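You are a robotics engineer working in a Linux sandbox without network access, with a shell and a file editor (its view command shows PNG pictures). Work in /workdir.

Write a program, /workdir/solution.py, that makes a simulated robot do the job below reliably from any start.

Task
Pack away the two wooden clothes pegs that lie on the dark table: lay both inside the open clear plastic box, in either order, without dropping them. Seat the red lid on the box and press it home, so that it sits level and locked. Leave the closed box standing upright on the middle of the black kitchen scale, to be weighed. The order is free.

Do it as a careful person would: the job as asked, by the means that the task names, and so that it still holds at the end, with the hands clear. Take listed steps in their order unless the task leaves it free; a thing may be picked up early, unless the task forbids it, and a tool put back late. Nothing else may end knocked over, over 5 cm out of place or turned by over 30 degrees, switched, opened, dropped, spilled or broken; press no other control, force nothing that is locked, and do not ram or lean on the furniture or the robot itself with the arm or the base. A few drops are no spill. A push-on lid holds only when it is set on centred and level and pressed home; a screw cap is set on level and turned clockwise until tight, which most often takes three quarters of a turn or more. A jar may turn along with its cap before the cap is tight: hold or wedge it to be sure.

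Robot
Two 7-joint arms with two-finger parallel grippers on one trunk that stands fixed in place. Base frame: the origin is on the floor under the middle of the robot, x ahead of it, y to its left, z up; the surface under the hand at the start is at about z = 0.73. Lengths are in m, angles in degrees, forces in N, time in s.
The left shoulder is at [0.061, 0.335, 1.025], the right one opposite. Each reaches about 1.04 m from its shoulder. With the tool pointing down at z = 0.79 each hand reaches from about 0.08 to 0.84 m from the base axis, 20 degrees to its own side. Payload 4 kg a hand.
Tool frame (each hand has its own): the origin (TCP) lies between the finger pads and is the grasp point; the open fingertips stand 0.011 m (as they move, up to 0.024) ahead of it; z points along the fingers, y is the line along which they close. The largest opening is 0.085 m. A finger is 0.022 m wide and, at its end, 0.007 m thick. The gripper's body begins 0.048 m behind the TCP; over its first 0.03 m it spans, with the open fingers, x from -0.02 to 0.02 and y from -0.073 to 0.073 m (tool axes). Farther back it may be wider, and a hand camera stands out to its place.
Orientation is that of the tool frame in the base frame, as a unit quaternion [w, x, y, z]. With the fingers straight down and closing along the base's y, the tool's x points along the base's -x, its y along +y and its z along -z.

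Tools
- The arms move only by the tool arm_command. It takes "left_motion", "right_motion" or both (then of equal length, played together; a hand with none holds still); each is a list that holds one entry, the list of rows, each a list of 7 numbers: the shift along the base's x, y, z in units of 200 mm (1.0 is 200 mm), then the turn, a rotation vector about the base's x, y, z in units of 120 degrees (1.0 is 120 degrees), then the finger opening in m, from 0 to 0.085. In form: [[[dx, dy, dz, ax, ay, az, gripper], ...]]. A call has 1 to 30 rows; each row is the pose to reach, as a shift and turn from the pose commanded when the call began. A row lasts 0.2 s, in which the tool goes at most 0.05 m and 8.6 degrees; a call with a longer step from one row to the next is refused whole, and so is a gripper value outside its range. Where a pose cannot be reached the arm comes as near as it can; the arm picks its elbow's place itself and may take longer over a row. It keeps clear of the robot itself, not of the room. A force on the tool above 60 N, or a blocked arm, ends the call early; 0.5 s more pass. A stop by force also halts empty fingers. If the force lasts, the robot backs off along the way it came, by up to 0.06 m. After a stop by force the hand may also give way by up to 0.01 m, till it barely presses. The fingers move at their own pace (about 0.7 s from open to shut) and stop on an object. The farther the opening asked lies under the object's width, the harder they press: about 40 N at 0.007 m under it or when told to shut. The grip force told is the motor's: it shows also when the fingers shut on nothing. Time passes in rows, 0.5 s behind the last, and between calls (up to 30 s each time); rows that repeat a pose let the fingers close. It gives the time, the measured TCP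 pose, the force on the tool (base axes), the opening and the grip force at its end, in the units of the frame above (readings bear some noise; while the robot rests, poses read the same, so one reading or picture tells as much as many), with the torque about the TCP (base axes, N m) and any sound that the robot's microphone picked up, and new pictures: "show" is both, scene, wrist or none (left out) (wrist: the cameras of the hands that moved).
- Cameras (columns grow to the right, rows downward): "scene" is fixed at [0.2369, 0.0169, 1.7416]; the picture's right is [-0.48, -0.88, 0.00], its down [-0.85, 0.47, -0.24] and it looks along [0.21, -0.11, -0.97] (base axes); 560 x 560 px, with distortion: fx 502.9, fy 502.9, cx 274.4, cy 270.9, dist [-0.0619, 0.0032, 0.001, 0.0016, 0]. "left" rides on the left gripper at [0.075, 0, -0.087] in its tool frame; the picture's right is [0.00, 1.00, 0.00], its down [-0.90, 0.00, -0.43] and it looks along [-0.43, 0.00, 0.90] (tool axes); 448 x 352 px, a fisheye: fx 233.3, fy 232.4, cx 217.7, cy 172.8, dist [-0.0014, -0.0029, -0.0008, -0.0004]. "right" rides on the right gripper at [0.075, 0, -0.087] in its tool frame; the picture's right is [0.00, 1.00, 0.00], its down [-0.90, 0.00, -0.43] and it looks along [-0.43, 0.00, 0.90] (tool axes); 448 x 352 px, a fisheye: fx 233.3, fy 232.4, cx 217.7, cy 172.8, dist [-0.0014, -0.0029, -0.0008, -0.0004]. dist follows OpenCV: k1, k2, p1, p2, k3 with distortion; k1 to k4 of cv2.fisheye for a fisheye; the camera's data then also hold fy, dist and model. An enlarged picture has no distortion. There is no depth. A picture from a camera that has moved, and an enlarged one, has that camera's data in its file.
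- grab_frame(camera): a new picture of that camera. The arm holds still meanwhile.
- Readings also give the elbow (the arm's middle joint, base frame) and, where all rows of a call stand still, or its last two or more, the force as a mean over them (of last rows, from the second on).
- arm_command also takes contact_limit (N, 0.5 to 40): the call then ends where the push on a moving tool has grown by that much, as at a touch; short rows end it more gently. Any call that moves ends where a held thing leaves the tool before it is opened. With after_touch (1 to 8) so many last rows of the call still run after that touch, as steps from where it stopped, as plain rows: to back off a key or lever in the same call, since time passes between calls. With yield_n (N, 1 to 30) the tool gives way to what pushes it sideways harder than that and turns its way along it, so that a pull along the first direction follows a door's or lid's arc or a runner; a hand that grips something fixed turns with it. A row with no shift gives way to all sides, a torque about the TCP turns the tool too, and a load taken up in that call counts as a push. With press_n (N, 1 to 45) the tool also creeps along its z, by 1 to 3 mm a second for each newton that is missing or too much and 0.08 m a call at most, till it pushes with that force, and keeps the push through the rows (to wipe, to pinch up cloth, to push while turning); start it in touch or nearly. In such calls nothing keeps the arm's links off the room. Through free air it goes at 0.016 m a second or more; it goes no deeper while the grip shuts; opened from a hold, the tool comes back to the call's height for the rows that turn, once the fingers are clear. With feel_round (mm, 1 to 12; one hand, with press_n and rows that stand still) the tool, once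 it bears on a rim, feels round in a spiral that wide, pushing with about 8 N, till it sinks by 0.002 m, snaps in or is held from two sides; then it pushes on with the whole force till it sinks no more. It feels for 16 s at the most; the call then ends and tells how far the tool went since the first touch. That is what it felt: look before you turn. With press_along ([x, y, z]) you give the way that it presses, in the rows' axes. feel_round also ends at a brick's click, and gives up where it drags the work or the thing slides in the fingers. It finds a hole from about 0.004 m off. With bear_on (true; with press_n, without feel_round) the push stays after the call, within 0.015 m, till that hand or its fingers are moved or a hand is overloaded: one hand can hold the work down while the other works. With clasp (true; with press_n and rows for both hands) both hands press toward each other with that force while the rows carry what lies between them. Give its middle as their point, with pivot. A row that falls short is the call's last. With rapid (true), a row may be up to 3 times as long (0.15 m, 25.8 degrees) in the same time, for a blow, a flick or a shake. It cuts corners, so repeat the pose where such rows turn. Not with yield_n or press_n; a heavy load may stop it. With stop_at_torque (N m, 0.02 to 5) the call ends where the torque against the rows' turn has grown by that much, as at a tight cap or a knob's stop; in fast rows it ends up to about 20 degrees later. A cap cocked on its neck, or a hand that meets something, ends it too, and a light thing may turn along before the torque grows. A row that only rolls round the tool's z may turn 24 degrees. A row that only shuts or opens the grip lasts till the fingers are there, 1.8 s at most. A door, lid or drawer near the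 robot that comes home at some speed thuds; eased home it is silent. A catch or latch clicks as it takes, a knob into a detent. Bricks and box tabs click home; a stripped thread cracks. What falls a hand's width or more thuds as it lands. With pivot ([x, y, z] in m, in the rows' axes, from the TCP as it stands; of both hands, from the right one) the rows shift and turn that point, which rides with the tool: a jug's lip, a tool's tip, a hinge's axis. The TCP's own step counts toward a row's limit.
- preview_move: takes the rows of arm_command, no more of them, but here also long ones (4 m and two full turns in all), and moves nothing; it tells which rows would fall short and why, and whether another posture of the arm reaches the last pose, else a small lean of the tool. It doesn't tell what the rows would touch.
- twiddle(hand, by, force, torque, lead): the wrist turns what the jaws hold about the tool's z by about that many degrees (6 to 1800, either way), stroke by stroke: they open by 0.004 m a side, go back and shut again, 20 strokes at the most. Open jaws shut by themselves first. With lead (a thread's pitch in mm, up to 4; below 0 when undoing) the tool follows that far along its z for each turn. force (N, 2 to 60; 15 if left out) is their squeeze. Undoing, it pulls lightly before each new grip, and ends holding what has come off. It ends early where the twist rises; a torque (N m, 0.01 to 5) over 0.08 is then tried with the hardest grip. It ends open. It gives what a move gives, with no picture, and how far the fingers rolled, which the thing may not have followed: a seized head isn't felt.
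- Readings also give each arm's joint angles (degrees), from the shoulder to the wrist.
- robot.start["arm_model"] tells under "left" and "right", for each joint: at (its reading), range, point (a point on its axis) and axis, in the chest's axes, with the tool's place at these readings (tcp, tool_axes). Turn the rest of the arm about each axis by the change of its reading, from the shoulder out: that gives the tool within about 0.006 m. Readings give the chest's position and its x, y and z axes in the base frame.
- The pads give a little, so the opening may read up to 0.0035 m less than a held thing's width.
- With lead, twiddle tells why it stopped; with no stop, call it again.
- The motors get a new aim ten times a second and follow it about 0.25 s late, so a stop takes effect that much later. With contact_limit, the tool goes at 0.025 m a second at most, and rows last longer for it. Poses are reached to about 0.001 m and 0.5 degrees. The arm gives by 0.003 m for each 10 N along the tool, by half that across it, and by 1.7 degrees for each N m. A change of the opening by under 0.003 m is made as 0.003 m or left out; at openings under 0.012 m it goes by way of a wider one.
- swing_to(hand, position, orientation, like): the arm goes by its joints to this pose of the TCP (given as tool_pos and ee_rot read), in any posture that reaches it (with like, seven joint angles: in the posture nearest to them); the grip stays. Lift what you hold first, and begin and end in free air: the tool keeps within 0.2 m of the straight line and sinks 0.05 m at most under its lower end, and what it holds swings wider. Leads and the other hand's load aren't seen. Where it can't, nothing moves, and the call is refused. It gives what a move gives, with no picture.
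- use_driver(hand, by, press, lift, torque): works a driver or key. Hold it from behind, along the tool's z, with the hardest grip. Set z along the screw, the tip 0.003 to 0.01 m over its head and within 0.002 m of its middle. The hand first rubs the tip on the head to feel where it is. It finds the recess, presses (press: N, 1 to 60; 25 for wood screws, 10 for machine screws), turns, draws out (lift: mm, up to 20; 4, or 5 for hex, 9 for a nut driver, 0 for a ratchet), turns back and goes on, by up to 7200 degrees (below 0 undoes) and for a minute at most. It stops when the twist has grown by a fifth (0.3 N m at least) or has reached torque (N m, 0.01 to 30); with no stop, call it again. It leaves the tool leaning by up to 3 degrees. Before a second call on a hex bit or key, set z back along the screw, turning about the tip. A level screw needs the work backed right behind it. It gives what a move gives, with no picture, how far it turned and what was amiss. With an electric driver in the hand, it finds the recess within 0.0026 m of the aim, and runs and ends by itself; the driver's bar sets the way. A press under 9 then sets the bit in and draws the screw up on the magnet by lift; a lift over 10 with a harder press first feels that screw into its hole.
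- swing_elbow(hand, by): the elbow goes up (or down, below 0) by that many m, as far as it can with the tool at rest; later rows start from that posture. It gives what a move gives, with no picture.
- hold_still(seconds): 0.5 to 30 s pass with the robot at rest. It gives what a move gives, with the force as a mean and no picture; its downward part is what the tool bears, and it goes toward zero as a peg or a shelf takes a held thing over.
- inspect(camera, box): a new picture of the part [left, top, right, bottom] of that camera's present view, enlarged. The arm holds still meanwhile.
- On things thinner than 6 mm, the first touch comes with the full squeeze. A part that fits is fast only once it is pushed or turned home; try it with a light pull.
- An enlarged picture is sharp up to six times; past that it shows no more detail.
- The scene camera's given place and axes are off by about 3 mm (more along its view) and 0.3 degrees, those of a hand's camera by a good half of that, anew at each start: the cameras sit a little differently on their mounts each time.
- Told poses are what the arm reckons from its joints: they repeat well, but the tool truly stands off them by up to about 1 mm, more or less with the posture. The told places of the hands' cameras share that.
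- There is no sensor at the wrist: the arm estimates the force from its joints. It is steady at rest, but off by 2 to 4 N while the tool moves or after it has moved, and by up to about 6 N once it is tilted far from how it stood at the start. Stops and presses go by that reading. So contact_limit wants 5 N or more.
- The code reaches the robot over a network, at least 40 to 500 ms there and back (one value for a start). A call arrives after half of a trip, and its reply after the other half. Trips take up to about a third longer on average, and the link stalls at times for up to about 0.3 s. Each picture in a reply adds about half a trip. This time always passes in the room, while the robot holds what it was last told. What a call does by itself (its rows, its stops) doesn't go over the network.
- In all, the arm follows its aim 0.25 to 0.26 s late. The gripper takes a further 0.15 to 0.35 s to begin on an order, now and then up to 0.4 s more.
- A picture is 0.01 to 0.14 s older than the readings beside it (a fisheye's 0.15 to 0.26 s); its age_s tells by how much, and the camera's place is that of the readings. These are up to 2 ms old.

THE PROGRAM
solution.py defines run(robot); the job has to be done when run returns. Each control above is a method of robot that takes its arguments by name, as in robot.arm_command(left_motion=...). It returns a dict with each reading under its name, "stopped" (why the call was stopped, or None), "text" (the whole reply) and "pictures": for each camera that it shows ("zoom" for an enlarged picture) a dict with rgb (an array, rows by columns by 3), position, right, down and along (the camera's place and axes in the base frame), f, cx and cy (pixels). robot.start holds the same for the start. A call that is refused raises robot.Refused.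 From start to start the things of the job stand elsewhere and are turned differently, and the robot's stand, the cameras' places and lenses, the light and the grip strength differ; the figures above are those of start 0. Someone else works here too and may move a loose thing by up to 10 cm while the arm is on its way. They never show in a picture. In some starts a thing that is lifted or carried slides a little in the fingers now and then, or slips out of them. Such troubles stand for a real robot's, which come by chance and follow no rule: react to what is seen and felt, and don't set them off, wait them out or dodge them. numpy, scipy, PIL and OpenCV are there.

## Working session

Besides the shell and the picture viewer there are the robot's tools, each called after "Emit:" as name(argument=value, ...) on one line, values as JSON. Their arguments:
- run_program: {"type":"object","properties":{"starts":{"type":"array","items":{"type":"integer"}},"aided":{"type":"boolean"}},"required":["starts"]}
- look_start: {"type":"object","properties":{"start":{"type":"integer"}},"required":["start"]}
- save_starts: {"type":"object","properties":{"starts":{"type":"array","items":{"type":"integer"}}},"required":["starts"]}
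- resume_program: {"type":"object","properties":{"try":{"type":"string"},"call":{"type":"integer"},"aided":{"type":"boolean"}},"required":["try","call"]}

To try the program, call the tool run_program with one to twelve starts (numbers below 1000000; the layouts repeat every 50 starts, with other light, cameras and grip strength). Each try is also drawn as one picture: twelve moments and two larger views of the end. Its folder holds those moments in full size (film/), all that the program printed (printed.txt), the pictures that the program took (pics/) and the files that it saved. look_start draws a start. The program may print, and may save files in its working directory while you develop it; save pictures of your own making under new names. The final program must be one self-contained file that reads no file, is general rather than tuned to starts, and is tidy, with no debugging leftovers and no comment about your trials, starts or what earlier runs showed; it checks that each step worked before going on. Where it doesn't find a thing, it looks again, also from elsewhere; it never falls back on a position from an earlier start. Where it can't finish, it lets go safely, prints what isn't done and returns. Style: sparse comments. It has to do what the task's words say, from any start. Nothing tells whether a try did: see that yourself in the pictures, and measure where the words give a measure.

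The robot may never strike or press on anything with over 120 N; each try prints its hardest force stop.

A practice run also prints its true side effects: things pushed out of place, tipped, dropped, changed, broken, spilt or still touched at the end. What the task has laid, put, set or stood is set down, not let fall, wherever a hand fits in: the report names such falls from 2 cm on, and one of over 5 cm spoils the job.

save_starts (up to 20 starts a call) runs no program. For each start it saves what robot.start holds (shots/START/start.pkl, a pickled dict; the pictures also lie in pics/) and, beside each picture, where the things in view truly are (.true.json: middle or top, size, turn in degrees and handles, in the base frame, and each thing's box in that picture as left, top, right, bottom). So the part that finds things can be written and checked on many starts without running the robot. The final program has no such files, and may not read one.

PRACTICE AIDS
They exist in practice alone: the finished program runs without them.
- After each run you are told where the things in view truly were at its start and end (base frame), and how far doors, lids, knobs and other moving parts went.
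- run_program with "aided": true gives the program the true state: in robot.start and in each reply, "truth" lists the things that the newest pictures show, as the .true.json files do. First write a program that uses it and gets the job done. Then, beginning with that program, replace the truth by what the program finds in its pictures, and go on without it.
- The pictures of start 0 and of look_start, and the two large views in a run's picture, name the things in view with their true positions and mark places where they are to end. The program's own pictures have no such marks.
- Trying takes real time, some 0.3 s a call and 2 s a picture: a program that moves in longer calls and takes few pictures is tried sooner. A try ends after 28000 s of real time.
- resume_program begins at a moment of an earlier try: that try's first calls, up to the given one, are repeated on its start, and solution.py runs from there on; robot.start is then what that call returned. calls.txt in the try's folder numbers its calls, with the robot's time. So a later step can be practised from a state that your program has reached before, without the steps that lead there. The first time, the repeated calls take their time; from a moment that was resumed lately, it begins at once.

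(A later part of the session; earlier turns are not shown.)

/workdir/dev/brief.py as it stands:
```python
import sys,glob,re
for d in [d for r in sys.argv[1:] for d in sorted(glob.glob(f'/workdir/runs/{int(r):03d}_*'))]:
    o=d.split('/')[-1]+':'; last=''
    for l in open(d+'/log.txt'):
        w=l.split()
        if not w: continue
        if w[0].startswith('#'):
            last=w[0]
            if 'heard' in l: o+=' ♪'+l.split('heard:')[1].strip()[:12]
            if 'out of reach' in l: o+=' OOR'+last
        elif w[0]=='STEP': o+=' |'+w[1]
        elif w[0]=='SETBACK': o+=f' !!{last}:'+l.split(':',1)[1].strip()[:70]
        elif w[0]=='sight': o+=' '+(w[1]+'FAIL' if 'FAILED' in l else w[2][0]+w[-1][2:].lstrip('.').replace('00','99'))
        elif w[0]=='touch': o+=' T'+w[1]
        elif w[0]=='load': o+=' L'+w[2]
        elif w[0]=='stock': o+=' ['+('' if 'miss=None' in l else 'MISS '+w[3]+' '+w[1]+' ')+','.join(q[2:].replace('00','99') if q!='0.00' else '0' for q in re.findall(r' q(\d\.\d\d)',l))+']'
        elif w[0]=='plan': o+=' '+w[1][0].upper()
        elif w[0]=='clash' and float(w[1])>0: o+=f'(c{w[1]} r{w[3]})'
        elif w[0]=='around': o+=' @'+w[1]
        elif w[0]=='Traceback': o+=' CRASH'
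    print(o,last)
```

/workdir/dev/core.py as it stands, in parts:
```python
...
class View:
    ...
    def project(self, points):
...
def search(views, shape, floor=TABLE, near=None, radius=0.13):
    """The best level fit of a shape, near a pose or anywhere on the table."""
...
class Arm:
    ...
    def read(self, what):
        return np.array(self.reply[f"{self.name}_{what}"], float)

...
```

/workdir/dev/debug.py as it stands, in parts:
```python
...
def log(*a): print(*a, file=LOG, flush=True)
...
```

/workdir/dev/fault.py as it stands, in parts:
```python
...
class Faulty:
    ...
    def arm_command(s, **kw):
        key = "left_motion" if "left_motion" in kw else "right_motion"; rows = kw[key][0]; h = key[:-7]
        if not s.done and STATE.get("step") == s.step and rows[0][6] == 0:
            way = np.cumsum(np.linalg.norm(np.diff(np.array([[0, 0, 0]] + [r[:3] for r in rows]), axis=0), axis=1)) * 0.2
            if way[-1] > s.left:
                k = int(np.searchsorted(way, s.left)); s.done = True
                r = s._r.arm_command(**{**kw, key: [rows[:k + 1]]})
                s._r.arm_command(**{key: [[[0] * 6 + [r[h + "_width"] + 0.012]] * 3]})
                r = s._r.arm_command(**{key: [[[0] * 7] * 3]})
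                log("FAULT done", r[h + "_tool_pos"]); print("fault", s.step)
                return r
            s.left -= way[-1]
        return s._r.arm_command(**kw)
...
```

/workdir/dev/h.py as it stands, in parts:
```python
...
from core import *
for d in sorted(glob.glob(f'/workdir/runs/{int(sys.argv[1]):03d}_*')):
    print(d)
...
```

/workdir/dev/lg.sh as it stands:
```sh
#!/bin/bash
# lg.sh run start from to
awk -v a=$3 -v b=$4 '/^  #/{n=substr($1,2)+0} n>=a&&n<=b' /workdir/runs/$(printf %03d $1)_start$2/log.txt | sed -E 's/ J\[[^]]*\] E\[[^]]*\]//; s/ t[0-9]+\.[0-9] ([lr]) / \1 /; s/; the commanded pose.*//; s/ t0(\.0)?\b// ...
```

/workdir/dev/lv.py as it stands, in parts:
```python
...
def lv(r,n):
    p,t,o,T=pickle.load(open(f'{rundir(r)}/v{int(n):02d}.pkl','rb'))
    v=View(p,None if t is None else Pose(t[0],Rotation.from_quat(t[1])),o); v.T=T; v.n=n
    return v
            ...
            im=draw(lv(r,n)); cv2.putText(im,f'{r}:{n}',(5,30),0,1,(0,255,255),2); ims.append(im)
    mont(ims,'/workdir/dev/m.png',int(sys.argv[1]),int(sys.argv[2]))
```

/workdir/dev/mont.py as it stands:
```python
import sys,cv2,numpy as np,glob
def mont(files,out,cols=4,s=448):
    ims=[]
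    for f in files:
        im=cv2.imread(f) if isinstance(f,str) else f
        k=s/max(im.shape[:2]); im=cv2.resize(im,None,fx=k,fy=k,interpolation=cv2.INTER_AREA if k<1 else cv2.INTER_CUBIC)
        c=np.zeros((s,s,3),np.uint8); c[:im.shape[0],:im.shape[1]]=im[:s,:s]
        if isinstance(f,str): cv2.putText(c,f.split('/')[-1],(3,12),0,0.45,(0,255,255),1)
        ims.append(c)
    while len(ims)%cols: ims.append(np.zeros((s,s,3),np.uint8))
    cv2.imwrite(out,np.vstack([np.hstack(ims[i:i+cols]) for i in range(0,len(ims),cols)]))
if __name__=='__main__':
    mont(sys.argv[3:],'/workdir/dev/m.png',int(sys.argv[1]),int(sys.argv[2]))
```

Emit:
run_program(starts=[50,51,52,53,54,55,56,57], aided=true)

```text
start 50: the program ran to its end; ended at 417 s after 228 calls; force stops 0; side effects: none; picture: runs/032_start50/film.png
truly, at the start (base frame, m): clothes peg middle [0.79, -0.014, 0.735], turned -171.0 degrees; kit box middle [0.385, -0.175, 0.76], turned -32.0 degrees; clothes peg middle [0.731, -0.175, 0.735], turned 109.0 degrees; kitchen scale pan top [0.372, 0.03, 0.748], turned -90.0 degrees; white spray button middle [0.562, -0.455, 0.839], slid to -0.0 (shut 0.0, open 0.005); white spray head middle [0.562, -0.455, 0.807], turned 70.0 degrees; blue spray button middle [0.474, 0.35, 0.837], slid to -0.0 (shut 0.0, open 0.005); pink spray button middle [0.632, -0.482, 0.837], slid to -0.0 (shut 0.0, open 0.005); blue spray head middle [0.474, 0.35, 0.805], turned 0.0 degrees; green spray button middle [0.584, 0.37, 0.839], slid to -0.0 (shut 0.0, open 0.005); white-topped spray bottle middle [0.562, -0.455, 0.777], turned 70.0 degrees; kitchen scale middle [0.354, 0.03, 0.739], turned -90.0 degrees; pink spray head middle [0.632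, -0.482, 0.805], turned -140.0 degrees; dip tube of the white head middle [0.562, -0.451, 0.756], turned to -0.1 degrees (shut -32.0, open 32.0); green spray head middle [0.584, 0.37, 0.807], turned -120.0 degrees; purple spray button middle [0.689, -0.473, 0.837], slid to -0.0 (shut 0.0, open 0.005)
truly, at the end (base frame, m): clothes peg middle [0.392, 0.032, 0.757], turned -136.0 degrees; kit box middle [0.372, 0.032, 0.778], turned -4.0 degrees; clothes peg middle [0.351, 0.039, 0.757], turned -143.0 degrees; kitchen scale pan top [0.372, 0.03, 0.748], turned -90.0 degrees; blue spray button middle [0.474, 0.35, 0.837], slid to -0.0 (shut 0.0, open 0.005); white spray button middle [0.562, -0.455, 0.839], slid to -0.0 (shut 0.0, open 0.005); blue spray head middle [0.474, 0.35, 0.805], turned 0.0 degrees; white spray head middle [0.562, -0.455, 0.807], turned 70.0 degrees; green spray button middle [0.584, 0.37, 0.839], slid to -0.0 (shut 0.0, open 0.005); blue-topped spray bottle middle [0.474, 0.35, 0.776], turned 0.0 degrees; white-topped spray bottle middle [0.562, -0.455, 0.777], turned 70.0 degrees; green spray head middle [0.584, 0.37, 0.807], turned -120.0 degrees; pink spray button middle [0.632, -0.482, 0.837], slid to -0.0 (shut 0.0, open 0.005); pink spray head middle [0.632, -0.482, 0.805], turned -140.0 degrees; sponge middle [0.59, 0.52, 0.746]; green-topped spray bottle middle [0.584, 0.37, 0.777], turned -120.0 degrees
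truly, parts that move: white spray button slides from 0 (shut) to 5 (open) mm: -0 at the start, -0 to -0 on the way, -0 at the end; blue spray button slides from 0 (shut) to 5 (open) mm: -0 at the start, -0 to -0 on the way, -0 at the end; pink spray button slides from 0 (shut) to 5 (open) mm: -0 at the start, -0 to -0 on the way, -0 at the end; green spray button slides from 0 (shut) to 5 (open) mm: -0 at the start, -0 to -0 on the way, -0 at the end; dip tube of the white head turns from -32 (shut) to 32 (open) degrees: -0.1 at the start, -0.1 to -0.1 on the way, -0.1 at the end; purple spray button slides from 0 (shut) to 5 (open) mm: -0 at the start, -0 to -0 on the way, -0 at the end; kitchen scale tare button slides from 0 (shut) to 2 (open) mm: -0 at the start, -0 to -0 on the way, -0 at the end; dip tube of the blue head turns from -32 (shut) to 32 (open) degrees: -0.1 at the start, -0.1 to -0.1 on the way, -0.1 at the end
fault seat_lid
Setback: the left hand is empty
Done.

start 51: the program ran to its end; ended at 421 s after 230 calls; force stops 0; side effects: none; picture: runs/032_start51/film.png
truly, at the start (base frame, m): clothes peg middle [0.36, -0.086, 0.735], turned -165.0 degrees; kit box middle [0.569, -0.237, 0.76], turned 43.0 degrees; clothes peg middle [0.581, -0.375, 0.735], turned -76.0 degrees; kitchen scale pan top [0.42, 0.03, 0.748], turned -90.0 degrees; white spray button middle [0.612, -0.455, 0.839], slid to -0.0 (shut 0.0, open 0.005); white spray head middle [0.612, -0.455, 0.807], turned 70.0 degrees; pink spray button middle [0.682, -0.482, 0.837], slid to -0.0 (shut 0.0, open 0.005); pink spray head middle [0.682, -0.482, 0.805], turned -140.0 degrees; white-topped spray bottle middle [0.612, -0.455, 0.777], turned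 70.0 degrees; kitchen scale middle [0.402, 0.03, 0.739], turned -90.0 degrees; blue spray button middle [0.522, 0.35, 0.837], slid to -0.0 (shut 0.0, open 0.005); purple spray button middle [0.739, -0.473, 0.837], slid to -0.0 (shut 0.0, open 0.005); blue spray head middle [0.522, 0.35, 0.805], turned 0.0 degrees; purple spray head middle [0.739, -0.473, 0.805], turned -30.0 degrees; pink-topped spray bottle middle [0.682, -0.482, 0.776], turned -140.0 degrees; green spray button middle [0.632, 0.37, 0.839], slid to -0.0 (shut 0.0, open 0.005)
truly, at the end (base frame, m): clothes peg middle [0.437, 0.028, 0.757], turned -132.0 degrees; kit box middle [0.418, 0.028, 0.778], turned 1.0 degrees; clothes peg middle [0.4, 0.027, 0.757], turned -131.0 degrees; kitchen scale pan top [0.42, 0.03, 0.748], turned -90.0 degrees; blue spray button middle [0.522, 0.35, 0.837], slid to -0.0 (shut 0.0, open 0.005); blue spray head middle [0.522, 0.35, 0.805], turned 0.0 degrees; white spray button middle [0.612, -0.455, 0.839], slid to -0.0 (shut 0.0, open 0.005); white spray head middle [0.612, -0.455, 0.807], turned 70.0 degrees; blue-topped spray bottle middle [0.522, 0.35, 0.776], turned 0.0 degrees; green spray button middle [0.632, 0.37, 0.839], slid to -0.0 (shut 0.0, open 0.005); white-topped spray bottle middle [0.612, -0.455, 0.777], turned 70.0 degrees; green spray head middle [0.632, 0.37, 0.807], turned -120.0 degrees; dip tube of the white head middle [0.612, -0.451, 0.756], turned to -0.1 degrees (shut -32.0, open 32.0); pink spray button middle [0.682, -0.482, 0.837], slid to -0.0 (shut 0.0, open 0.005); pink spray head middle [0.682, -0.482, 0.805], turned -140.0 degrees; sponge middle [0.64, 0.52, 0.746]
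truly, parts that move: white spray button slides from 0 (shut) to 5 (open) mm: -0 at the start, -0 to -0 on the way, -0 at the end; pink spray button slides from 0 (shut) to 5 (open) mm: -0 at the start, -0 to -0 on the way, -0 at the end; blue spray button slides from 0 (shut) to 5 (open) mm: -0 at the start, -0 to -0 on the way, -0 at the end; purple spray button slides from 0 (shut) to 5 (open) mm: -0 at the start, -0 to -0 on the way, -0 at the end; green spray button slides from 0 (shut) to 5 (open) mm: -0 at the start, -0 to -0 on the way, -0 at the end; kitchen scale tare button slides from 0 (shut) to 2 (open) mm: -0 at the start, -0 to -0 on the way, -0 at the end; dip tube of the white head turns from -32 (shut) to 32 (open) degrees: -0.1 at the start, -0.1 to -0.1 on the way, -0.1 at the end; dip tube of the green head turns from -32 (shut) to 32 (open) degrees: -0.1 at the start, -0.1 to -0.1 on the way, -0.1 at the end
fault seat_lid
Setback: the left hand is empty
Setback: the lid is not home
Done.

start 52: the program ran to its end; ended at 397 s after 199 calls; force stops 0; side effects: none; picture: runs/032_start52/film.png
truly, at the start (base frame, m): clothes peg middle [0.943, -0.024, 0.735], turned 114.0 degrees; kit box middle [0.361, -0.28, 0.76], turned -58.0 degrees; clothes peg middle [0.717, -0.006, 0.735], turned 87.0 degrees; kitchen scale pan top [0.528, -0.02, 0.748], turned -90.0 degrees; white spray button middle [0.562, -0.505, 0.839], slid to -0.0 (shut 0.0, open 0.005); white spray head middle [0.562, -0.505, 0.807], turned 70.0 degrees; pink spray button middle [0.632, -0.532, 0.837], slid to -0.0 (shut 0.0, open 0.005); kitchen scale tare button middle [0.424, -0.075, 0.749], slid to -0.0 (shut 0.0, open 0.002); pink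 spray head middle [0.632, -0.532, 0.805], turned -140.0 degrees; kitchen scale middle [0.51, -0.02, 0.739], turned -90.0 degrees; white-topped spray bottle middle [0.562, -0.505, 0.777], turned 70.0 degrees; purple spray button middle [0.689, -0.523, 0.837], slid to -0.0 (shut 0.0, open 0.005); lid middle [0.31, 0.18, 0.738], turned 180.0 degrees; purple spray head middle [0.689, -0.523, 0.805], turned -30.0 degrees; pink-topped spray bottle middle [0.632, -0.532, 0.776], turned -140.0 degrees; flip lid of the solution bottle middle [0.794, -0.539, 0.893], turned to -0.0 degrees (shut 0.0, open 150.0)
truly, at the end (base frame, m): clothes peg middle [0.55, -0.016, 0.757], turned -133.0 degrees; kit box middle [0.53, -0.018, 0.778], turned 179.0 degrees; clothes peg middle [0.509, -0.019, 0.757], turned 48.0 degrees; kitchen scale pan top [0.528, -0.02, 0.748], turned -90.0 degrees; white spray button middle [0.562, -0.505, 0.839], slid to -0.0 (shut 0.0, open 0.005); white spray head middle [0.562, -0.505, 0.807], turned 70.0 degrees; white-topped spray bottle middle [0.562, -0.505, 0.777], turned 70.0 degrees; pink spray button middle [0.632, -0.532, 0.837], slid to -0.0 (shut 0.0, open 0.005); pink spray head middle [0.632, -0.532, 0.805], turned -140.0 degrees; sponge middle [0.59, 0.47, 0.746]; blue spray button middle [0.63, 0.3, 0.837], slid to -0.0 (shut 0.0, open 0.005); purple spray button middle [0.689, -0.523, 0.837], slid to -0.0 (shut 0.0, open 0.005); pink-topped spray bottle middle [0.632, -0.532, 0.776], turned -140.0 degrees; blue spray head middle [0.63, 0.3, 0.805], turned 0.0 degrees; purple spray head middle [0.689, -0.523, 0.805], turned -30.0 degrees; dip tube of the pink head middle [0.635, -0.53, 0.756], turned to -0.1 degrees (shut -32.0,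 open 32.0)
truly, parts that move: white spray button slides from 0 (shut) to 5 (open) mm: -0 at the start, -0 to -0 on the way, -0 at the end; pink spray button slides from 0 (shut) to 5 (open) mm: -0 at the start, -0 to -0 on the way, -0 at the end; kitchen scale tare button slides from 0 (shut) to 2 (open) mm: -0 at the start, -0 to -0 on the way, -0 at the end; purple spray button slides from 0 (shut) to 5 (open) mm: -0 at the start, -0 to -0 on the way, -0 at the end; flip lid of the solution bottle turns from 0 (shut) to 150 (open) degrees: -0 at the start, -0 to -0 on the way, -0 at the end; blue spray button slides from 0 (shut) to 5 (open) mm: -0 at the start, -0 to -0 on the way, -0 at the end; dip tube of the white head turns from -32 (shut) to 32 (open) degrees: -0.1 at the start, -0.1 to -0.1 on the way, -0.1 at the end; green spray button slides from 0 (shut) to 5 (open) mm: -0 at the start, -0 to -0 on the way, -0 at the end
fault seat_lid
Setback: the right hand is empty
Setback: a thing is not where it was
Setback: a thing is not where it was
Setback: a thing is not where it was
Setback: a thing is not where it was
Not done: locking the lid, standing the box on the middle of the scale.

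start 53: the program ran to its end; ended at 387 s after 197 calls; force stops 0; side effects: none; picture: runs/032_start53/film.png
truly, at the start (base frame, m): clothes peg middle [0.607, 0.023, 0.735], turned 175.0 degrees; kit box middle [0.444, -0.227, 0.76], turned 151.0 degrees; clothes peg middle [0.612, -0.283, 0.735], turned -159.0 degrees; kitchen scale pan top [0.464, 0.03, 0.748], turned -90.0 degrees; kitchen scale middle [0.446, 0.03, 0.739], turned -90.0 degrees; white spray button middle [0.662, -0.455, 0.839], slid to -0.0 (shut 0.0, open 0.005); lid middle [0.41, 0.23, 0.738], turned 180.0 degrees; blue spray button middle [0.566, 0.35, 0.837], slid to -0.0 (shut 0.0, open 0.005); kitchen scale tare button middle [0.36, -0.025, 0.749], slid to -0.0 (shut 0.0, open 0.002); white spray head middle [0.662, -0.455, 0.807], turned 70.0 degrees; blue spray head middle [0.566, 0.35, 0.805], turned 0.0 degrees; white-topped spray bottle middle [0.662, -0.455, 0.777], turned 70.0 degrees; blue-topped spray bottle middle [0.566, 0.35, 0.776], turned 0.0 degrees; dip tube of the white head middle [0.662, -0.451, 0.756], turned to -0.1 degrees (shut -32.0, open 32.0); pink spray button middle [0.732, -0.482, 0.837], slid to -0.0 (shut 0.0, open 0.005); green spray button middle [0.676, 0.37, 0.839], slid to -0.0 (shut 0.0, open 0.005)
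truly, at the end (base frame, m): clothes peg middle [0.445, 0.033, 0.757], turned -137.0 degrees; kit box middle [0.462, 0.029, 0.778], turned -4.0 degrees; clothes peg middle [0.482, 0.029, 0.757], turned -136.0 degrees; kitchen scale pan top [0.464, 0.03, 0.748], turned -90.0 degrees; white spray button middle [0.662, -0.455, 0.839], slid to -0.0 (shut 0.0, open 0.005); white spray head middle [0.662, -0.455, 0.807], turned 70.0 degrees; white-topped spray bottle middle [0.662, -0.455, 0.777], turned 70.0 degrees; dip tube of the white head middle [0.662, -0.451, 0.756], turned to -0.1 degrees (shut -32.0, open 32.0)
truly, parts that move: white spray button slides from 0 (shut) to 5 (open) mm: -0 at the start, -0 to -0 on the way, -0 at the end; blue spray button slides from 0 (shut) to 5 (open) mm: -0 at the start, -0 to -0 on the way, -0 at the end; kitchen scale tare button slides from 0 (shut) to 2 (open) mm: -0 at the start, -0 to -0 on the way, -0 at the end; dip tube of the white head turns from -32 (shut) to 32 (open) degrees: -0.1 at the start, -0.1 to -0.1 on the way, -0.1 at the end; pink spray button slides from 0 (shut) to 5 (open) mm: -0 at the start, -0 to -0 on the way, -0 at the end; green spray button slides from 0 (shut) to 5 (open) mm: -0 at the start, -0 to -0 on the way, -0 at the end; dip tube of the green head turns from -32 (shut) to 32 (open) degrees: -0.1 at the start, -0.1 to -0.1 on the way, -0.1 at the end; dip tube of the blue head turns from -32 (shut) to 32 (open) degrees: -0.1 at the start, -0.1 to -0.1 on the way, -0.1 at the end
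fault place_box
Setback: the right hand is empty
Done.

start 54: the program ran to its end; ended at 450 s after 245 calls; force stops 0; side effects: none; picture: runs/032_start54/film.png
truly, at the start (base frame, m): clothes peg middle [0.831, 0.044, 0.735], turned 64.0 degrees; kit box middle [0.36, -0.274, 0.76], turned -86.0 degrees; clothes peg middle [0.585, -0.244, 0.735], turned 63.0 degrees; kitchen scale pan top [0.467, 0.03, 0.748], turned -90.0 degrees; blue spray button middle [0.569, 0.35, 0.837], slid to -0.0 (shut 0.0, open 0.005); white spray button middle [0.612, -0.455, 0.839], slid to -0.0 (shut 0.0, open 0.005); blue spray head middle [0.569, 0.35, 0.805], turned 0.0 degrees; white spray head middle [0.612, -0.455, 0.807], turned 70.0 degrees; green spray button middle [0.679, 0.37, 0.839], slid to -0.0 (shut 0.0, open 0.005); sponge middle [0.64, 0.52, 0.746]; green spray head middle [0.679, 0.37, 0.807], turned -120.0 degrees; blue-topped spray bottle middle [0.569, 0.35, 0.776], turned 0.0 degrees; white-topped spray bottle middle [0.612, -0.455, 0.777], turned 70.0 degrees; pink spray button middle [0.682, -0.482, 0.837], slid to -0.0 (shut 0.0, open 0.005); pink spray head middle [0.682, -0.482, 0.805], turned -140.0 degrees; green-topped spray bottle middle [0.679, 0.37, 0.777], turned -120.0 degrees
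truly, at the end (base frame, m): clothes peg middle [0.451, 0.031, 0.757], turned 47.0 degrees; kit box middle [0.468, 0.03, 0.778], turned 179.0 degrees; clothes peg middle [0.487, 0.03, 0.757], turned 47.0 degrees; kitchen scale pan top [0.467, 0.03, 0.748], turned -90.0 degrees; white spray button middle [0.612, -0.455, 0.839], slid to -0.0 (shut 0.0, open 0.005); blue spray button middle [0.569, 0.35, 0.837], slid to -0.0 (shut 0.0, open 0.005); white spray head middle [0.612, -0.455, 0.807], turned 70.0 degrees; blue spray head middle [0.569, 0.35, 0.805], turned 0.0 degrees; white-topped spray bottle middle [0.612, -0.455, 0.777], turned 70.0 degrees; blue-topped spray bottle middle [0.569, 0.35, 0.776], turned 0.0 degrees; dip tube of the white head middle [0.612, -0.451, 0.756], turned to -0.1 degrees (shut -32.0, open 32.0); pink spray button middle [0.682, -0.482, 0.837], slid to -0.0 (shut 0.0, open 0.005); pink spray head middle [0.682, -0.482, 0.805], turned -140.0 degrees; green spray button middle [0.679, 0.37, 0.839], slid to -0.0 (shut 0.0, open 0.005); sponge middle [0.64, 0.52, 0.746]; green spray head middle [0.679, 0.37, 0.807], turned -120.0 degrees
truly, parts that move: blue spray button slides from 0 (shut) to 5 (open) mm: -0 at the start, -0 to -0 on the way, -0 at the end; white spray button slides from 0 (shut) to 5 (open) mm: -0 at the start, -0 to -0 on the way, -0 at the end; green spray button slides from 0 (shut) to 5 (open) mm: -0 at the start, -0 to -0 on the way, -0 at the end; pink spray button slides from 0 (shut) to 5 (open) mm: -0 at the start, -0 to -0 on the way, -0 at the end; purple spray button slides from 0 (shut) to 5 (open) mm: -0 at the start, -0 to -0 on the way, -0 at the end; kitchen scale tare button slides from 0 (shut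) to 2 (open) mm: -0 at the start, -0 to -0 on the way, -0 at the end; dip tube of the white head turns from -32 (shut) to 32 (open) degrees: -0.1 at the start, -0.1 to -0.1 on the way, -0.1 at the end; dip tube of the pink head turns from -32 (shut) to 32 (open) degrees: -0.1 at the start, -0.1 to -0.1 on the way, -0.1 at the end
Setback: a thing is not where it was
fault pack_peg
Setback: the right hand is empty
Done.

start 55: the program ran to its end; ended at 803 s after 385 calls; force stops 0; side effects: none; picture: runs/032_start55/film.png
truly, at the start (base frame, m): clothes peg middle [0.768, 0.018, 0.735], turned 166.0 degrees; kit box middle [0.561, -0.257, 0.76], turned -84.0 degrees; clothes peg middle [0.82, -0.215, 0.735], turned -91.0 degrees; kitchen scale pan top [0.424, 0.08, 0.748], turned -90.0 degrees; white spray button middle [0.563, -0.405, 0.839], slid to -0.0 (shut 0.0, open 0.005); white spray head middle [0.563, -0.405, 0.807], turned 70.0 degrees; pink spray button middle [0.632, -0.431, 0.837], slid to -0.0 (shut 0.0, open 0.005); pink spray head middle [0.632, -0.431, 0.805], turned -140.0 degrees; white-topped spray bottle middle [0.563, -0.405, 0.777], turned 70.0 degrees; purple spray button middle [0.689, -0.423, 0.837], slid to -0.0 (shut 0.0, open 0.005); purple spray head middle [0.689, -0.423, 0.805], turned -30.0 degrees; pink-topped spray bottle middle [0.632, -0.431, 0.776], turned -140.0 degrees; kitchen scale middle [0.406, 0.08, 0.739], turned -90.0 degrees; purple-topped spray bottle middle [0.689, -0.423, 0.776], turned -30.0 degrees; kitchen scale tare button middle [0.32, 0.025, 0.749], slid to -0.0 (shut 0.0, open 0.002); flip lid of the solution bottle middle [0.794, -0.438, 0.893], turned to -0.0 degrees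 (shut 0.0, open 150.0)
truly, at the end (base frame, m): clothes peg middle [0.405, 0.075, 0.757], turned -135.0 degrees; kit box middle [0.425, 0.079, 0.778], turned -180.0 degrees; clothes peg middle [0.445, 0.078, 0.757], turned -130.0 degrees; kitchen scale pan top [0.424, 0.08, 0.748], turned -90.0 degrees; blue spray button middle [0.526, 0.4, 0.837], slid to -0.0 (shut 0.0, open 0.005); white spray button middle [0.563, -0.405, 0.839], slid to -0.0 (shut 0.0, open 0.005); blue spray head middle [0.526, 0.4, 0.805], turned 0.0 degrees; white spray head middle [0.563, -0.405, 0.807], turned 70.0 degrees; blue-topped spray bottle middle [0.526, 0.4, 0.776], turned 0.0 degrees; white-topped spray bottle middle [0.563, -0.405, 0.777], turned 70.0 degrees; pink spray button middle [0.632, -0.431, 0.837], slid to -0.0 (shut 0.0, open 0.005); pink spray head middle [0.632, -0.431, 0.805], turned -140.0 degrees; green spray button middle [0.636, 0.42, 0.839], slid to -0.0 (shut 0.0, open 0.005); green spray head middle [0.636, 0.42, 0.807], turned -120.0 degrees; sponge middle [0.59, 0.57, 0.746]; pink-topped spray bottle middle [0.632, -0.431, 0.776], turned -140.0 degrees
truly, parts that move: white spray button slides from 0 (shut) to 5 (open) mm: -0 at the start, -0 to -0 on the way, -0 at the end; pink spray button slides from 0 (shut) to 5 (open) mm: -0 at the start, -0 to -0 on the way, -0 at the end; purple spray button slides from 0 (shut) to 5 (open) mm: -0 at the start, -0 to -0 on the way, -0 at the end; kitchen scale tare button slides from 0 (shut) to 2 (open) mm: -0 at the start, -0 to -0 on the way, -0 at the end; flip lid of the solution bottle turns from 0 (shut) to 150 (open) degrees: -0 at the start, -0 to -0 on the way, -0 at the end; blue spray button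 slides from 0 (shut) to 5 (open) mm: -0 at the start, -0 to -0 on the way, -0 at the end; green spray button slides from 0 (shut) to 5 (open) mm: -0 at the start, -0 to -0 on the way, -0 at the end; dip tube of the white head turns from -32 (shut) to 32 (open) degrees: -0.1 at the start, -0.1 to -0.1 on the way, -0.1 at the end
fault seat_lid
Setback: the left hand is empty
Setback: the left hand met something
Setback: the left hand found nothing to bear on
Setback: the left hand is empty
Setback: the left hand met something
Not done: locking the lid.

start 56: the program ran to its end; ended at 579 s after 304 calls; force stops 0; side effects: none; picture: runs/032_start56/film.png
truly, at the start (base frame, m): clothes peg middle [0.506, -0.044, 0.735], turned 176.0 degrees; kit box middle [0.646, -0.085, 0.76], turned -2.0 degrees; clothes peg middle [0.696, 0.007, 0.735], turned -149.0 degrees; kitchen scale pan top [0.428, 0.08, 0.748], turned -90.0 degrees; blue spray button middle [0.53, 0.4, 0.837], slid to -0.0 (shut 0.0, open 0.005); blue spray head middle [0.53, 0.4, 0.805], turned 0.0 degrees; lid middle [0.36, 0.28, 0.738], turned 180.0 degrees; kitchen scale middle [0.41, 0.08, 0.739], turned -90.0 degrees; kitchen scale tare button middle [0.324, 0.025, 0.749], slid to -0.0 (shut 0.0, open 0.002); white spray button middle [0.612, -0.405, 0.839], slid to -0.0 (shut 0.0, open 0.005); blue-topped spray bottle middle [0.53, 0.4, 0.776], turned 0.0 degrees; white spray head middle [0.612, -0.405, 0.807], turned 70.0 degrees; green spray button middle [0.64, 0.42, 0.839], slid to -0.0 (shut 0.0, open 0.005); green spray head middle [0.64, 0.42, 0.807], turned -120.0 degrees; white-topped spray bottle middle [0.612, -0.405, 0.777], turned 70.0 degrees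; pink spray button middle [0.682, -0.432, 0.837], slid to -0.0 (shut 0.0, open 0.005)
truly, at the end (base frame, m): clothes peg middle [0.447, 0.081, 0.757], turned -134.0 degrees; kit box middle [0.427, 0.079, 0.778], turned -1.0 degrees; clothes peg middle [0.407, 0.082, 0.757], turned -132.0 degrees; kitchen scale pan top [0.428, 0.08, 0.748], turned -90.0 degrees; blue spray button middle [0.53, 0.4, 0.837], slid to -0.0 (shut 0.0, open 0.005); blue spray head middle [0.53, 0.4, 0.805], turned 0.0 degrees; white spray button middle [0.612, -0.405, 0.839], slid to -0.0 (shut 0.0, open 0.005); white spray head middle [0.612, -0.405, 0.807], turned 70.0 degrees; blue-topped spray bottle middle [0.53, 0.4, 0.776], turned 0.0 degrees; white-topped spray bottle middle [0.612, -0.405, 0.777], turned 70.0 degrees; dip tube of the white head middle [0.612, -0.401, 0.756], turned to -0.1 degrees (shut -32.0, open 32.0); pink spray button middle [0.682, -0.432, 0.837], slid to -0.0 (shut 0.0, open 0.005); pink spray head middle [0.682, -0.432, 0.805], turned -140.0 degrees; green-topped spray bottle middle [0.64, 0.42, 0.777], turned -120.0 degrees; dip tube of the green head middle [0.639, 0.416, 0.756], turned to -0.1 degrees (shut -32.0, open 32.0); pink-topped spray bottle middle [0.682, -0.432, 0.776], turned -140.0 degrees
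truly, parts that move: blue spray button slides from 0 (shut) to 5 (open) mm: -0 at the start, -0 to -0 on the way, -0 at the end; kitchen scale tare button slides from 0 (shut) to 2 (open) mm: -0 at the start, -0 to -0 on the way, -0 at the end; white spray button slides from 0 (shut) to 5 (open) mm: -0 at the start, -0 to -0 on the way, -0 at the end; green spray button slides from 0 (shut) to 5 (open) mm: -0 at the start, -0 to -0 on the way, -0 at the end; pink spray button slides from 0 (shut) to 5 (open) mm: -0 at the start, -0 to -0 on the way, -0 at the end; dip tube of the green head turns from -32 (shut) to 32 (open) degrees: -0.1 at the start, -0.1 to -0.1 on the way, -0.1 at the end; dip tube of the white head turns from -32 (shut) to 32 (open) degrees: -0.1 at the start, -0.1 to -0.1 on the way, -0.1 at the end; dip tube of the blue head turns from -32 (shut) to 32 (open) degrees: -0.1 at the start, -0.1 to -0.1 on the way, -0.1 at the end
Setback: a thing is not where it was
fault seat_lid
Setback: the left hand is empty
Setback: the left hand met something
Setback: the fingers did not come down in the lid's recess
Done.

start 57: the program ran to its end; ended at 393 s after 227 calls; force stops 0; side effects: none; picture: runs/032_start57/film.png
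truly, at the start (base frame, m): clothes peg middle [0.52, -0.067, 0.735], turned -102.0 degrees; kit box middle [0.412, -0.324, 0.76], turned 13.0 degrees; clothes peg middle [0.804, -0.086, 0.735], turned 98.0 degrees; kitchen scale pan top [0.546, 0.08, 0.748], turned -90.0 degrees; white spray button middle [0.563, -0.405, 0.839], slid to -0.0 (shut 0.0, open 0.005); white spray head middle [0.563, -0.405, 0.807], turned 70.0 degrees; pink spray button middle [0.632, -0.431, 0.837], slid to -0.0 (shut 0.0, open 0.005); pink spray head middle [0.632, -0.431, 0.805], turned -140.0 degrees; white-topped spray bottle middle [0.563, -0.405, 0.777], turned 70.0 degrees; kitchen scale tare button middle [0.442, 0.025, 0.749], slid to -0.0 (shut 0.0, open 0.002); purple spray button middle [0.689, -0.423, 0.837], slid to -0.0 (shut 0.0, open 0.005); kitchen scale middle [0.528, 0.08, 0.739], turned -90.0 degrees; purple spray head middle [0.689, -0.423, 0.805], turned -30.0 degrees; pink-topped spray bottle middle [0.632, -0.431, 0.776], turned -140.0 degrees; purple-topped spray bottle middle [0.689, -0.423, 0.776], turned -30.0 degrees; flip lid of the solution bottle middle [0.794, -0.438, 0.893], turned to -0.0 degrees (shut 0.0, open 150.0)
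truly, at the end (base frame, m): clothes peg middle [0.529, 0.081, 0.757], turned -131.0 degrees; kit box middle [0.547, 0.079, 0.778], turned -1.0 degrees; clothes peg middle [0.566, 0.079, 0.757], turned 47.0 degrees; kitchen scale pan top [0.546, 0.08, 0.748], turned -90.0 degrees; white spray button middle [0.563, -0.405, 0.839], slid to -0.0 (shut 0.0, open 0.005); white spray head middle [0.563, -0.405, 0.807], turned 70.0 degrees; pink spray button middle [0.632, -0.431, 0.837], slid to -0.0 (shut 0.0, open 0.005); white-topped spray bottle middle [0.563, -0.405, 0.777], turned 70.0 degrees; pink spray head middle [0.632, -0.431, 0.805], turned -140.0 degrees; pink-topped spray bottle middle [0.632, -0.431, 0.776], turned -140.0 degrees; purple spray button middle [0.689, -0.423, 0.837], slid to -0.0 (shut 0.0, open 0.005); purple spray head middle [0.689, -0.423, 0.805], turned -30.0 degrees; dip tube of the pink head middle [0.635, -0.43, 0.756], turned to -0.1 degrees (shut -32.0, open 32.0); blue-topped spray bottle middle [0.648, 0.4, 0.776], turned 0.0 degrees; purple-topped spray bottle middle [0.689, -0.423, 0.776], turned -30.0 degrees; dip tube of the purple head middle [0.686, -0.424, 0.756], turned to -0.1 degrees (shut -32.0, open 32.0)
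truly, parts that move: white spray button slides from 0 (shut) to 5 (open) mm: -0 at the start, -0 to -0 on the way, -0 at the end; pink spray button slides from 0 (shut) to 5 (open) mm: -0 at the start, -0 to -0 on the way, -0 at the end; kitchen scale tare button slides from 0 (shut) to 2 (open) mm: -0 at the start, -0 to -0 on the way, -0 at the end; purple spray button slides from 0 (shut) to 5 (open) mm: -0 at the start, -0 to -0 on the way, -0 at the end; flip lid of the solution bottle turns from 0 (shut) to 150 (open) degrees: -0 at the start, -0 to -0 on the way, -0 at the end; blue spray button slides from 0 (shut) to 5 (open) mm: -0 at the start, -0 to -0 on the way, -0 at the end; green spray button slides from 0 (shut) to 5 (open) mm: -0 at the start, -0 to -0 on the way, -0 at the end; dip tube of the pink head turns from -32 (shut) to 32 (open) degrees: -0.1 at the start, -0.1 to -0.1 on the way, -0.1 at the end
fault seat_lid
Setback: the left hand is empty
Done.
```

```bash
cd /workdir/dev && python3 brief.py 32 | sed -E 's/ \[[0-9,]*\]//g; s/ [bpls][0-9]{2}//g; s/.calibrate.*L[12]\.[0-9]* .seat_lid @v(3|4)/ .. seat_lid @v\1/' | cut -c1-900; cat > after.py <<'E'
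import sys,glob,re
from lv import *
ims=[]
for d in sorted(glob.glob(f'/workdir/runs/{int(sys.argv[1]):03d}_*')):
    L=open(d+'/log.txt').read().split('FAULT done')
    if len(L)<2: continue
    m=re.search(r'TRUE (.*)\n stock v(\d+) (.*)',L[1]); r=d.split('/')[-1].replace('_start','/')
    print(r,L[1].split('\n')[0],re.search(r'#\d+',L[1])[0],m[1])
    v=lv(r,m[2]); c=v.project(np.array([0.48,0.0,0.75])).astype(int)
    im=v.rgb.astype(np.uint8)[max(c[1]-150,0):c[1]+150,max(c[0]-150,0):c[0]+150,::-1]
    im=cv2.resize(im,(400,400),interpolation=cv2.INTER_CUBIC); cv2.putText(im,r,(5,25),0,.7,(0,255,255),2); ims.append(im)
mont(ims,'/workdir/dev/m.png',4,400)
E
python3 after.py 32
```

```text
032_start50:  .. seat_lid @v41 L(c1.89 r0.012) T-0.1 !!#167:the left hand is empty |count_pegs L1.85 |seat_lid @v50 L(c2.19 r0.012) T0.7 T1.2 |press_lid T-0.4 ♪snap |None #225
032_start51:  .. seat_lid @v34 L(c1.89 r0.012) T-0.0 !!#141:the left hand is empty |press_lid !!#145:the lid is not home |remove_lid L(c1.78 r0.012) T0.3 T-0.1 |count_pegs L2.31 |seat_lid @v50 L(c1.89 r0.012) T0.2 T-0.7 |press_lid T0.1 ♪snap |None #227
032_start52:  .. seat_lid @v41 R(c107.09 r-0.018) T-1.0 !!#172:the right hand is empty |press_lid v46FAIL !!#177:a thing is not where it was |press_lid v48FAIL !!#182:a thing is not where it was |press_lid v50FAIL !!#187:a thing is not where it was |press_lid v52FAIL !!#193:a thing is not where it was #197
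032_start53:  .. seat_lid @v41 L(c1.89 r0.012) T0.5 T-0.3 |press_lid T0.8 ♪snap |None #194
032_start54: |calibrate |place_box @v8 R(c0.03 r0.019) v10FAIL !!#36:a thing is not where it was |place_box @v14 R(c0.41 r0.016) T-1.0 |pack_peg @v22 R R T1.2 |pack_peg @v29 R !!#118:the right hand is empty |count_pegs L0.00 |pack_peg @v38 R T-1.1 L1.10 |pack_peg @v47 R T-1.2 L2.29 |seat_lid @v56 L(c1.78 r0.012) T0.3 T-0.5 |press_lid T0.2 ♪snap |None #242
032_start55:  .. seat_lid @v48 L(c1.78 r0.012) T0.2 !!#195:the left hand is empty [MISS lid v52 57,65,53] |count_pegs L1.86 [MISS lid v55 59,99,51] |seat_lid @v59 L !!#223:the left hand met something [MISS lid v61 60,98,46] |count_pegs L1.87 [MISS lid v64 56,98,53] |seat_lid @v68 L T0.1 !!#273:the left hand found nothing to bear on T0.3 [MISS lid v75 61,99,48] [MISS lid v76 73,99,46] |place_box @v80 L T0.3 [MISS lid v85 62,97,50] |count_pegs L1.83 [MISS lid v88 61,97,49] |seat_lid @v92 L T-1.5 !!#352:the left hand is empty [MISS lid v96 58,98,47] |count_pegs L1.82 [MISS lid v99 57,98,47] |seat_lid @v103 L !!#381:the left hand met something #383
032_start56:  .. seat_lid @v49 L !!#181:the left hand met something |count_pegs L2.11 |seat_lid @v56 L T19.4 !!#208:the fingers did not come down in the lid's recess [MISS lid v59 71,86,45] [MISS lid v60 72,86,50] |place_box @v64 L T1.7 |count_pegs L2.13 |seat_lid @v74 L T-0.9 T1.1 |press_lid T0.1 ♪snap |None #301
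032_start57:  .. seat_lid @v41 L(c1.78 r0.012) T-0.0 !!#166:the left hand is empty |count_pegs L1.81 |seat_lid @v50 L(c1.78 r0.012) T-0.1 T-0.3 |press_lid T-0.0 ♪snap |None #224
032/50  [0.3452, 0.1403, 0.8585] #167 peg[0.394, 0.03, 0.757] y-137.0 t0 box[0.374, 0.03, 0.778] y-5.0 t0 peg[0.354, 0.037, 0.757] y-144.0 t0
032/51  [0.4189, 0.0056, 0.8599] #141 peg[0.439, 0.03, 0.757] y-132.0 t0 box[0.42, 0.03, 0.778] y0.0 t0 peg[0.402, 0.029, 0.757] y-132.0 t0
032/52  [0.4329, 0.1244, 0.8589] #172 peg[0.55, -0.016, 0.757] y-133.0 t0 box[0.53, -0.018, 0.778] y179.0 t0 peg[0.509, -0.019, 0.757] y48.0 t0
032/53  [0.4308, -0.2063, 0.8288] #44 peg[0.607, 0.023, 0.735] y175.0 t0 box[0.445, -0.179, 0.76] y157.0 t0 peg[0.612, -0.283, 0.735] y-159.0 t0 lid[0.41, 0.23, 0.738] y180.0 t0
032/54  [0.6785, -0.0813, 0.88] #118 peg[0.68, -0.083, 0.735] y46.0 t0 box[0.468, 0.031, 0.778] y180.0 t0 peg[0.585, -0.244, 0.735] y63.0 t0 lid[0.36, 0.23, 0.738] y180.0 t0
032/55  [0.4228, 0.1426, 0.8594] #195 peg[0.405, 0.084, 0.757] y-135.0 t0 box[0.423, 0.08, 0.778] y179.0 t0 peg[0.442, 0.08, 0.757] y-133.0 t0
032/56  [0.4305, 0.1437, 0.8592] #159 peg[0.449, 0.081, 0.757] y-134.0 t0 box[0.43, 0.08, 0.778] y-2.0 t0 peg[0.411, 0.082, 0.757] y-132.0 t0
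032/57  [0.3096, 0.2378, 0.8408] #166 peg[0.529, 0.081, 0.757] y-131.0 t0 box[0.546, 0.079, 0.778] y-1.0 t0 peg[0.565, 0.078, 0.757] y46.0 t0 lid[0.309, 0.265, 0.738] y-177.0 t0
```

View /workdir/dev/m.png

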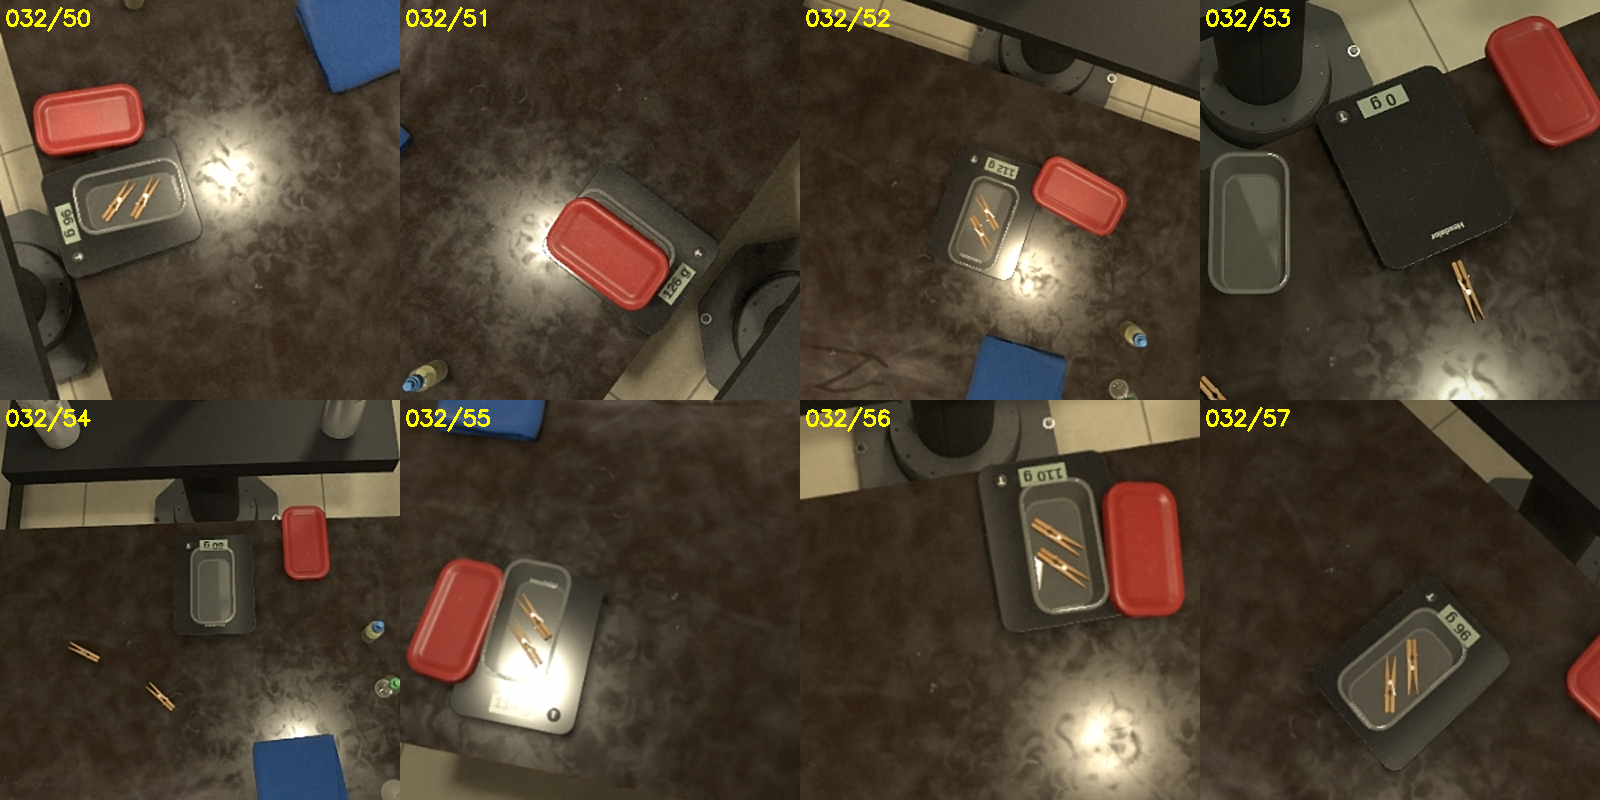

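```bash
cd /workdir/dev && for s in 52 55 56; do echo == $s; sed -n '/FAULT done/,$p' ../runs/032_start$s/log.txt | grep -E "lid\[|stock|sight.*lid|plan " | sed -E 's/peg\[[^]]*\] y[^ ]* t[0-9]*//g; s/scale \[[^]]*\] y[^ ]* t[^ ]* q[^ ]*//; s/ +/ /g' | head -9 | cut -c1-200; done; grep -n "" ../runs/032_start52/calls.txt | sed -n 172,178p | cut -c1-100; grep -n "" ../runs/032_start55/calls.txt | sed -n 195,200p | cut -c1-100; ./lg.sh 32 56 157 166 160
```

```text
== 52
 stock v45 miss=None box [0.4276 0.1284 0.73 ] y81.0 t0.0 lid [0.4276 0.1284 0.782 ] y81.0 t0.0 q0.82 pegs [] packed 2
 TRUE box[0.53, -0.018, 0.778] y179.0 t0 lid[0.426, 0.132, 0.753] y81.0 t3
 sight v46 lid FAILED from [0.4276 0.1284 0.782 ] y81.0 t0.0 q0.82
 stock v47 miss=None box [0.4276 0.1283 0.73 ] y80.7 t0.0 lid [0.4276 0.1283 0.782 ] y80.7 t0.0 q0.81 pegs [] packed 2
 TRUE box[0.53, -0.018, 0.778] y179.0 t0 lid[0.426, 0.132, 0.753] y81.0 t3
 sight v48 lid FAILED from [0.4276 0.1283 0.782 ] y80.7 t0.0 q0.81
 stock v49 miss=None box [0.4276 0.1284 0.73 ] y80.7 t0.0 lid [0.4276 0.1284 0.782 ] y80.7 t0.0 q0.80 pegs [] packed 2
 TRUE box[0.53, -0.018, 0.778] y179.0 t0 lid[0.426, 0.132, 0.753] y81.0 t3
 sight v50 lid FAILED from [0.4276 0.1284 0.782 ] y80.7 t0.0 q0.80
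== 55
 stock v52 miss=the lid box [0.4215 0.0777 0.748 ] y-1.0 t0.0 q0.65 lid [0.4078 0.1662 0.782 ] y173.6 t0.0 q0.53 pegs [] packed 2
 TRUE box[0.423, 0.08, 0.778] y179.0 t0 lid[0.42, 0.183, 0.754] y173.0 t9
 stock v53 miss=None box [0.4227 0.0791 0.748 ] y-1.4 t0.0 q0.99 lid [0.4143 0.1833 0.73 ] y173.1 t0.0 q0.79 pegs [] packed 2
 TRUE box[0.423, 0.08, 0.778] y179.0 t0 lid[0.42, 0.183, 0.754] y173.0 t9
 stock v55 miss=the lid box [0.4227 0.0791 0.748 ] y-1.4 t0.0 q0.99 lid [0.4077 0.1663 0.782 ] y173.6 t0.0 q0.51 pegs [] packed 2
 TRUE box[0.423, 0.08, 0.778] y179.0 t0 lid[0.42, 0.183, 0.754] y173.0 t9
 stock v56 miss=None box [0.4226 0.0792 0.748 ] y-1.3 t0.0 q0.98 lid [0.4143 0.1843 0.73 ] y174.2 t0.0 q0.76 pegs [] packed 2
 TRUE box[0.423, 0.08, 0.778] y179.0 t0 lid[0.42, 0.183, 0.754] y173.0 t9
 TRUE box[0.423, 0.08, 0.778] y179.0 t0 lid[0.42, 0.183, 0.754] y173.0 t9
== 56
 stock v44 miss=None box [0.4288 0.0789 0.748 ] y178.3 t0.0 q0.88 lid [0.4398 0.1875 0.73 ] y175.2 t0.0 q0.68 pegs [] packed 2
 TRUE box[0.43, 0.08, 0.778] y-2.0 t0 lid[0.441, 0.187, 0.752] y173.0 t15
 stock v46 miss=None box [0.4287 0.0788 0.748 ] y-1.8 t0.0 q0.87 lid [0.4397 0.1875 0.73 ] y175.2 t0.0 q0.72 pegs [] packed 2
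 TRUE box[0.43, 0.08, 0.778] y-2.0 t0 lid[0.441, 0.187, 0.752] y173.0 t15
 TRUE box[0.43, 0.08, 0.778] y-2.0 t0 lid[0.441, 0.187, 0.752] y173.0 t15
 TRUE box[0.43, 0.08, 0.778] y-2.0 t0 lid[0.441, 0.187, 0.752] y173.0 t15
 plan left cost 0.33 hold [0. 0.043 0.0375] [180. 0. 180.] open 0.038 goal [0.4287 0.0788 0.8 ] y178.2 t0.0
 TRUE box[0.43, 0.08, 0.778] y-2.0 t0 lid[0.441, 0.187, 0.752] y173.0 t15
 sight v50 lid [0.4418 0.1845 0.7364] y173.0 t5.6 q0.94
172:172 338.9 s arm_command
173:173 340.5 s arm_command
174:174 342.4 s arm_command
175:175 343.6 s arm_command
176:176 347.7 s arm_command
177:177 351.1 s swing_to
178:178 351.3 s grab_frame
195:195 398.0 s arm_command
196:196 399.8 s arm_command
197:197 401.6 s arm_command
198:198 402.9 s arm_command
199:199 406.1 s arm_command
200:200 406.4 s grab_frame
 #158 l n3 [0.3605, 0.2364, 0.7673] [-0.2 -0.2 0.1] F[ 0 -1 2] w0.012
FAULT done [0.4305, 0.1437, 0.8592]
 #159 l n11 [0.4305, 0.1437, 0.8592] [-1.6 0.3 0.1] F[ 1 -1 2] w0.0
SETBACK <run_path>.Setback: the left hand is empty
 #160 l n3 [0.4302, 0.144, 0.909] [-1.6 0.5 0.1] F[ 0 -1 2] w0.0
 #161 l n12 [0.3497, 0.5098, 1.05] [-0.3 -0.3 -0.2] F[1 0 1] w0.0
 TRUE peg[0.449, 0.081, 0.757] y-134.0 box[0.43, 0.08, 0.778] y-2.0 peg[0.411, 0.082, 0.757] y-132.0
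 stock v44 miss=None scale [0.4103 0.0794 0.73 ] y0.3 q0.72 box [0.4288 0.0789 0.748 ] y178.3 q0.88 lid [0.4398 0.1875 0.73 ] y175.2 q0.68 pegs [] packed 2
STEP count_pegs
 #163 l n15 [0.4303, 0.1091, 0.9304] [-91.5 -0.1 0.1] F[ 0 -2 4] w0.0852
 TRUE peg[0.449, 0.081, 0.757] y-134.0 box[0.43, 0.08, 0.778] y-2.0 peg[0.411, 0.082, 0.757] y-132.0 lid[0.441, 0.187, 0.752] y173.0 t15
 sight v45 box [0.4299 0.0814 0.7466] y178.4.8 q0.94
 load v45 2.14
 #166 l n15 [0.3502, 0.5106, 1.0498] [-0.3 0.2 -0.3] F[ 0 -1 1] w0.0852
 TRUE peg[0.449, 0.081, 0.757] y-134.0 box[0.43, 0.08, 0.778] y-2.0 peg[0.411, 0.082, 0.757] y-132.0
 stock v46 miss=None scale [0.4104 0.0795 0.73 ] y0.4 q0.70 box [0.4287 0.0788 0.748 ] y-1.8 q0.87 lid [0.4397 0.1875 0.73 ] y175.2 q0.72 pegs [] packed 2
STEP seat_lid
```

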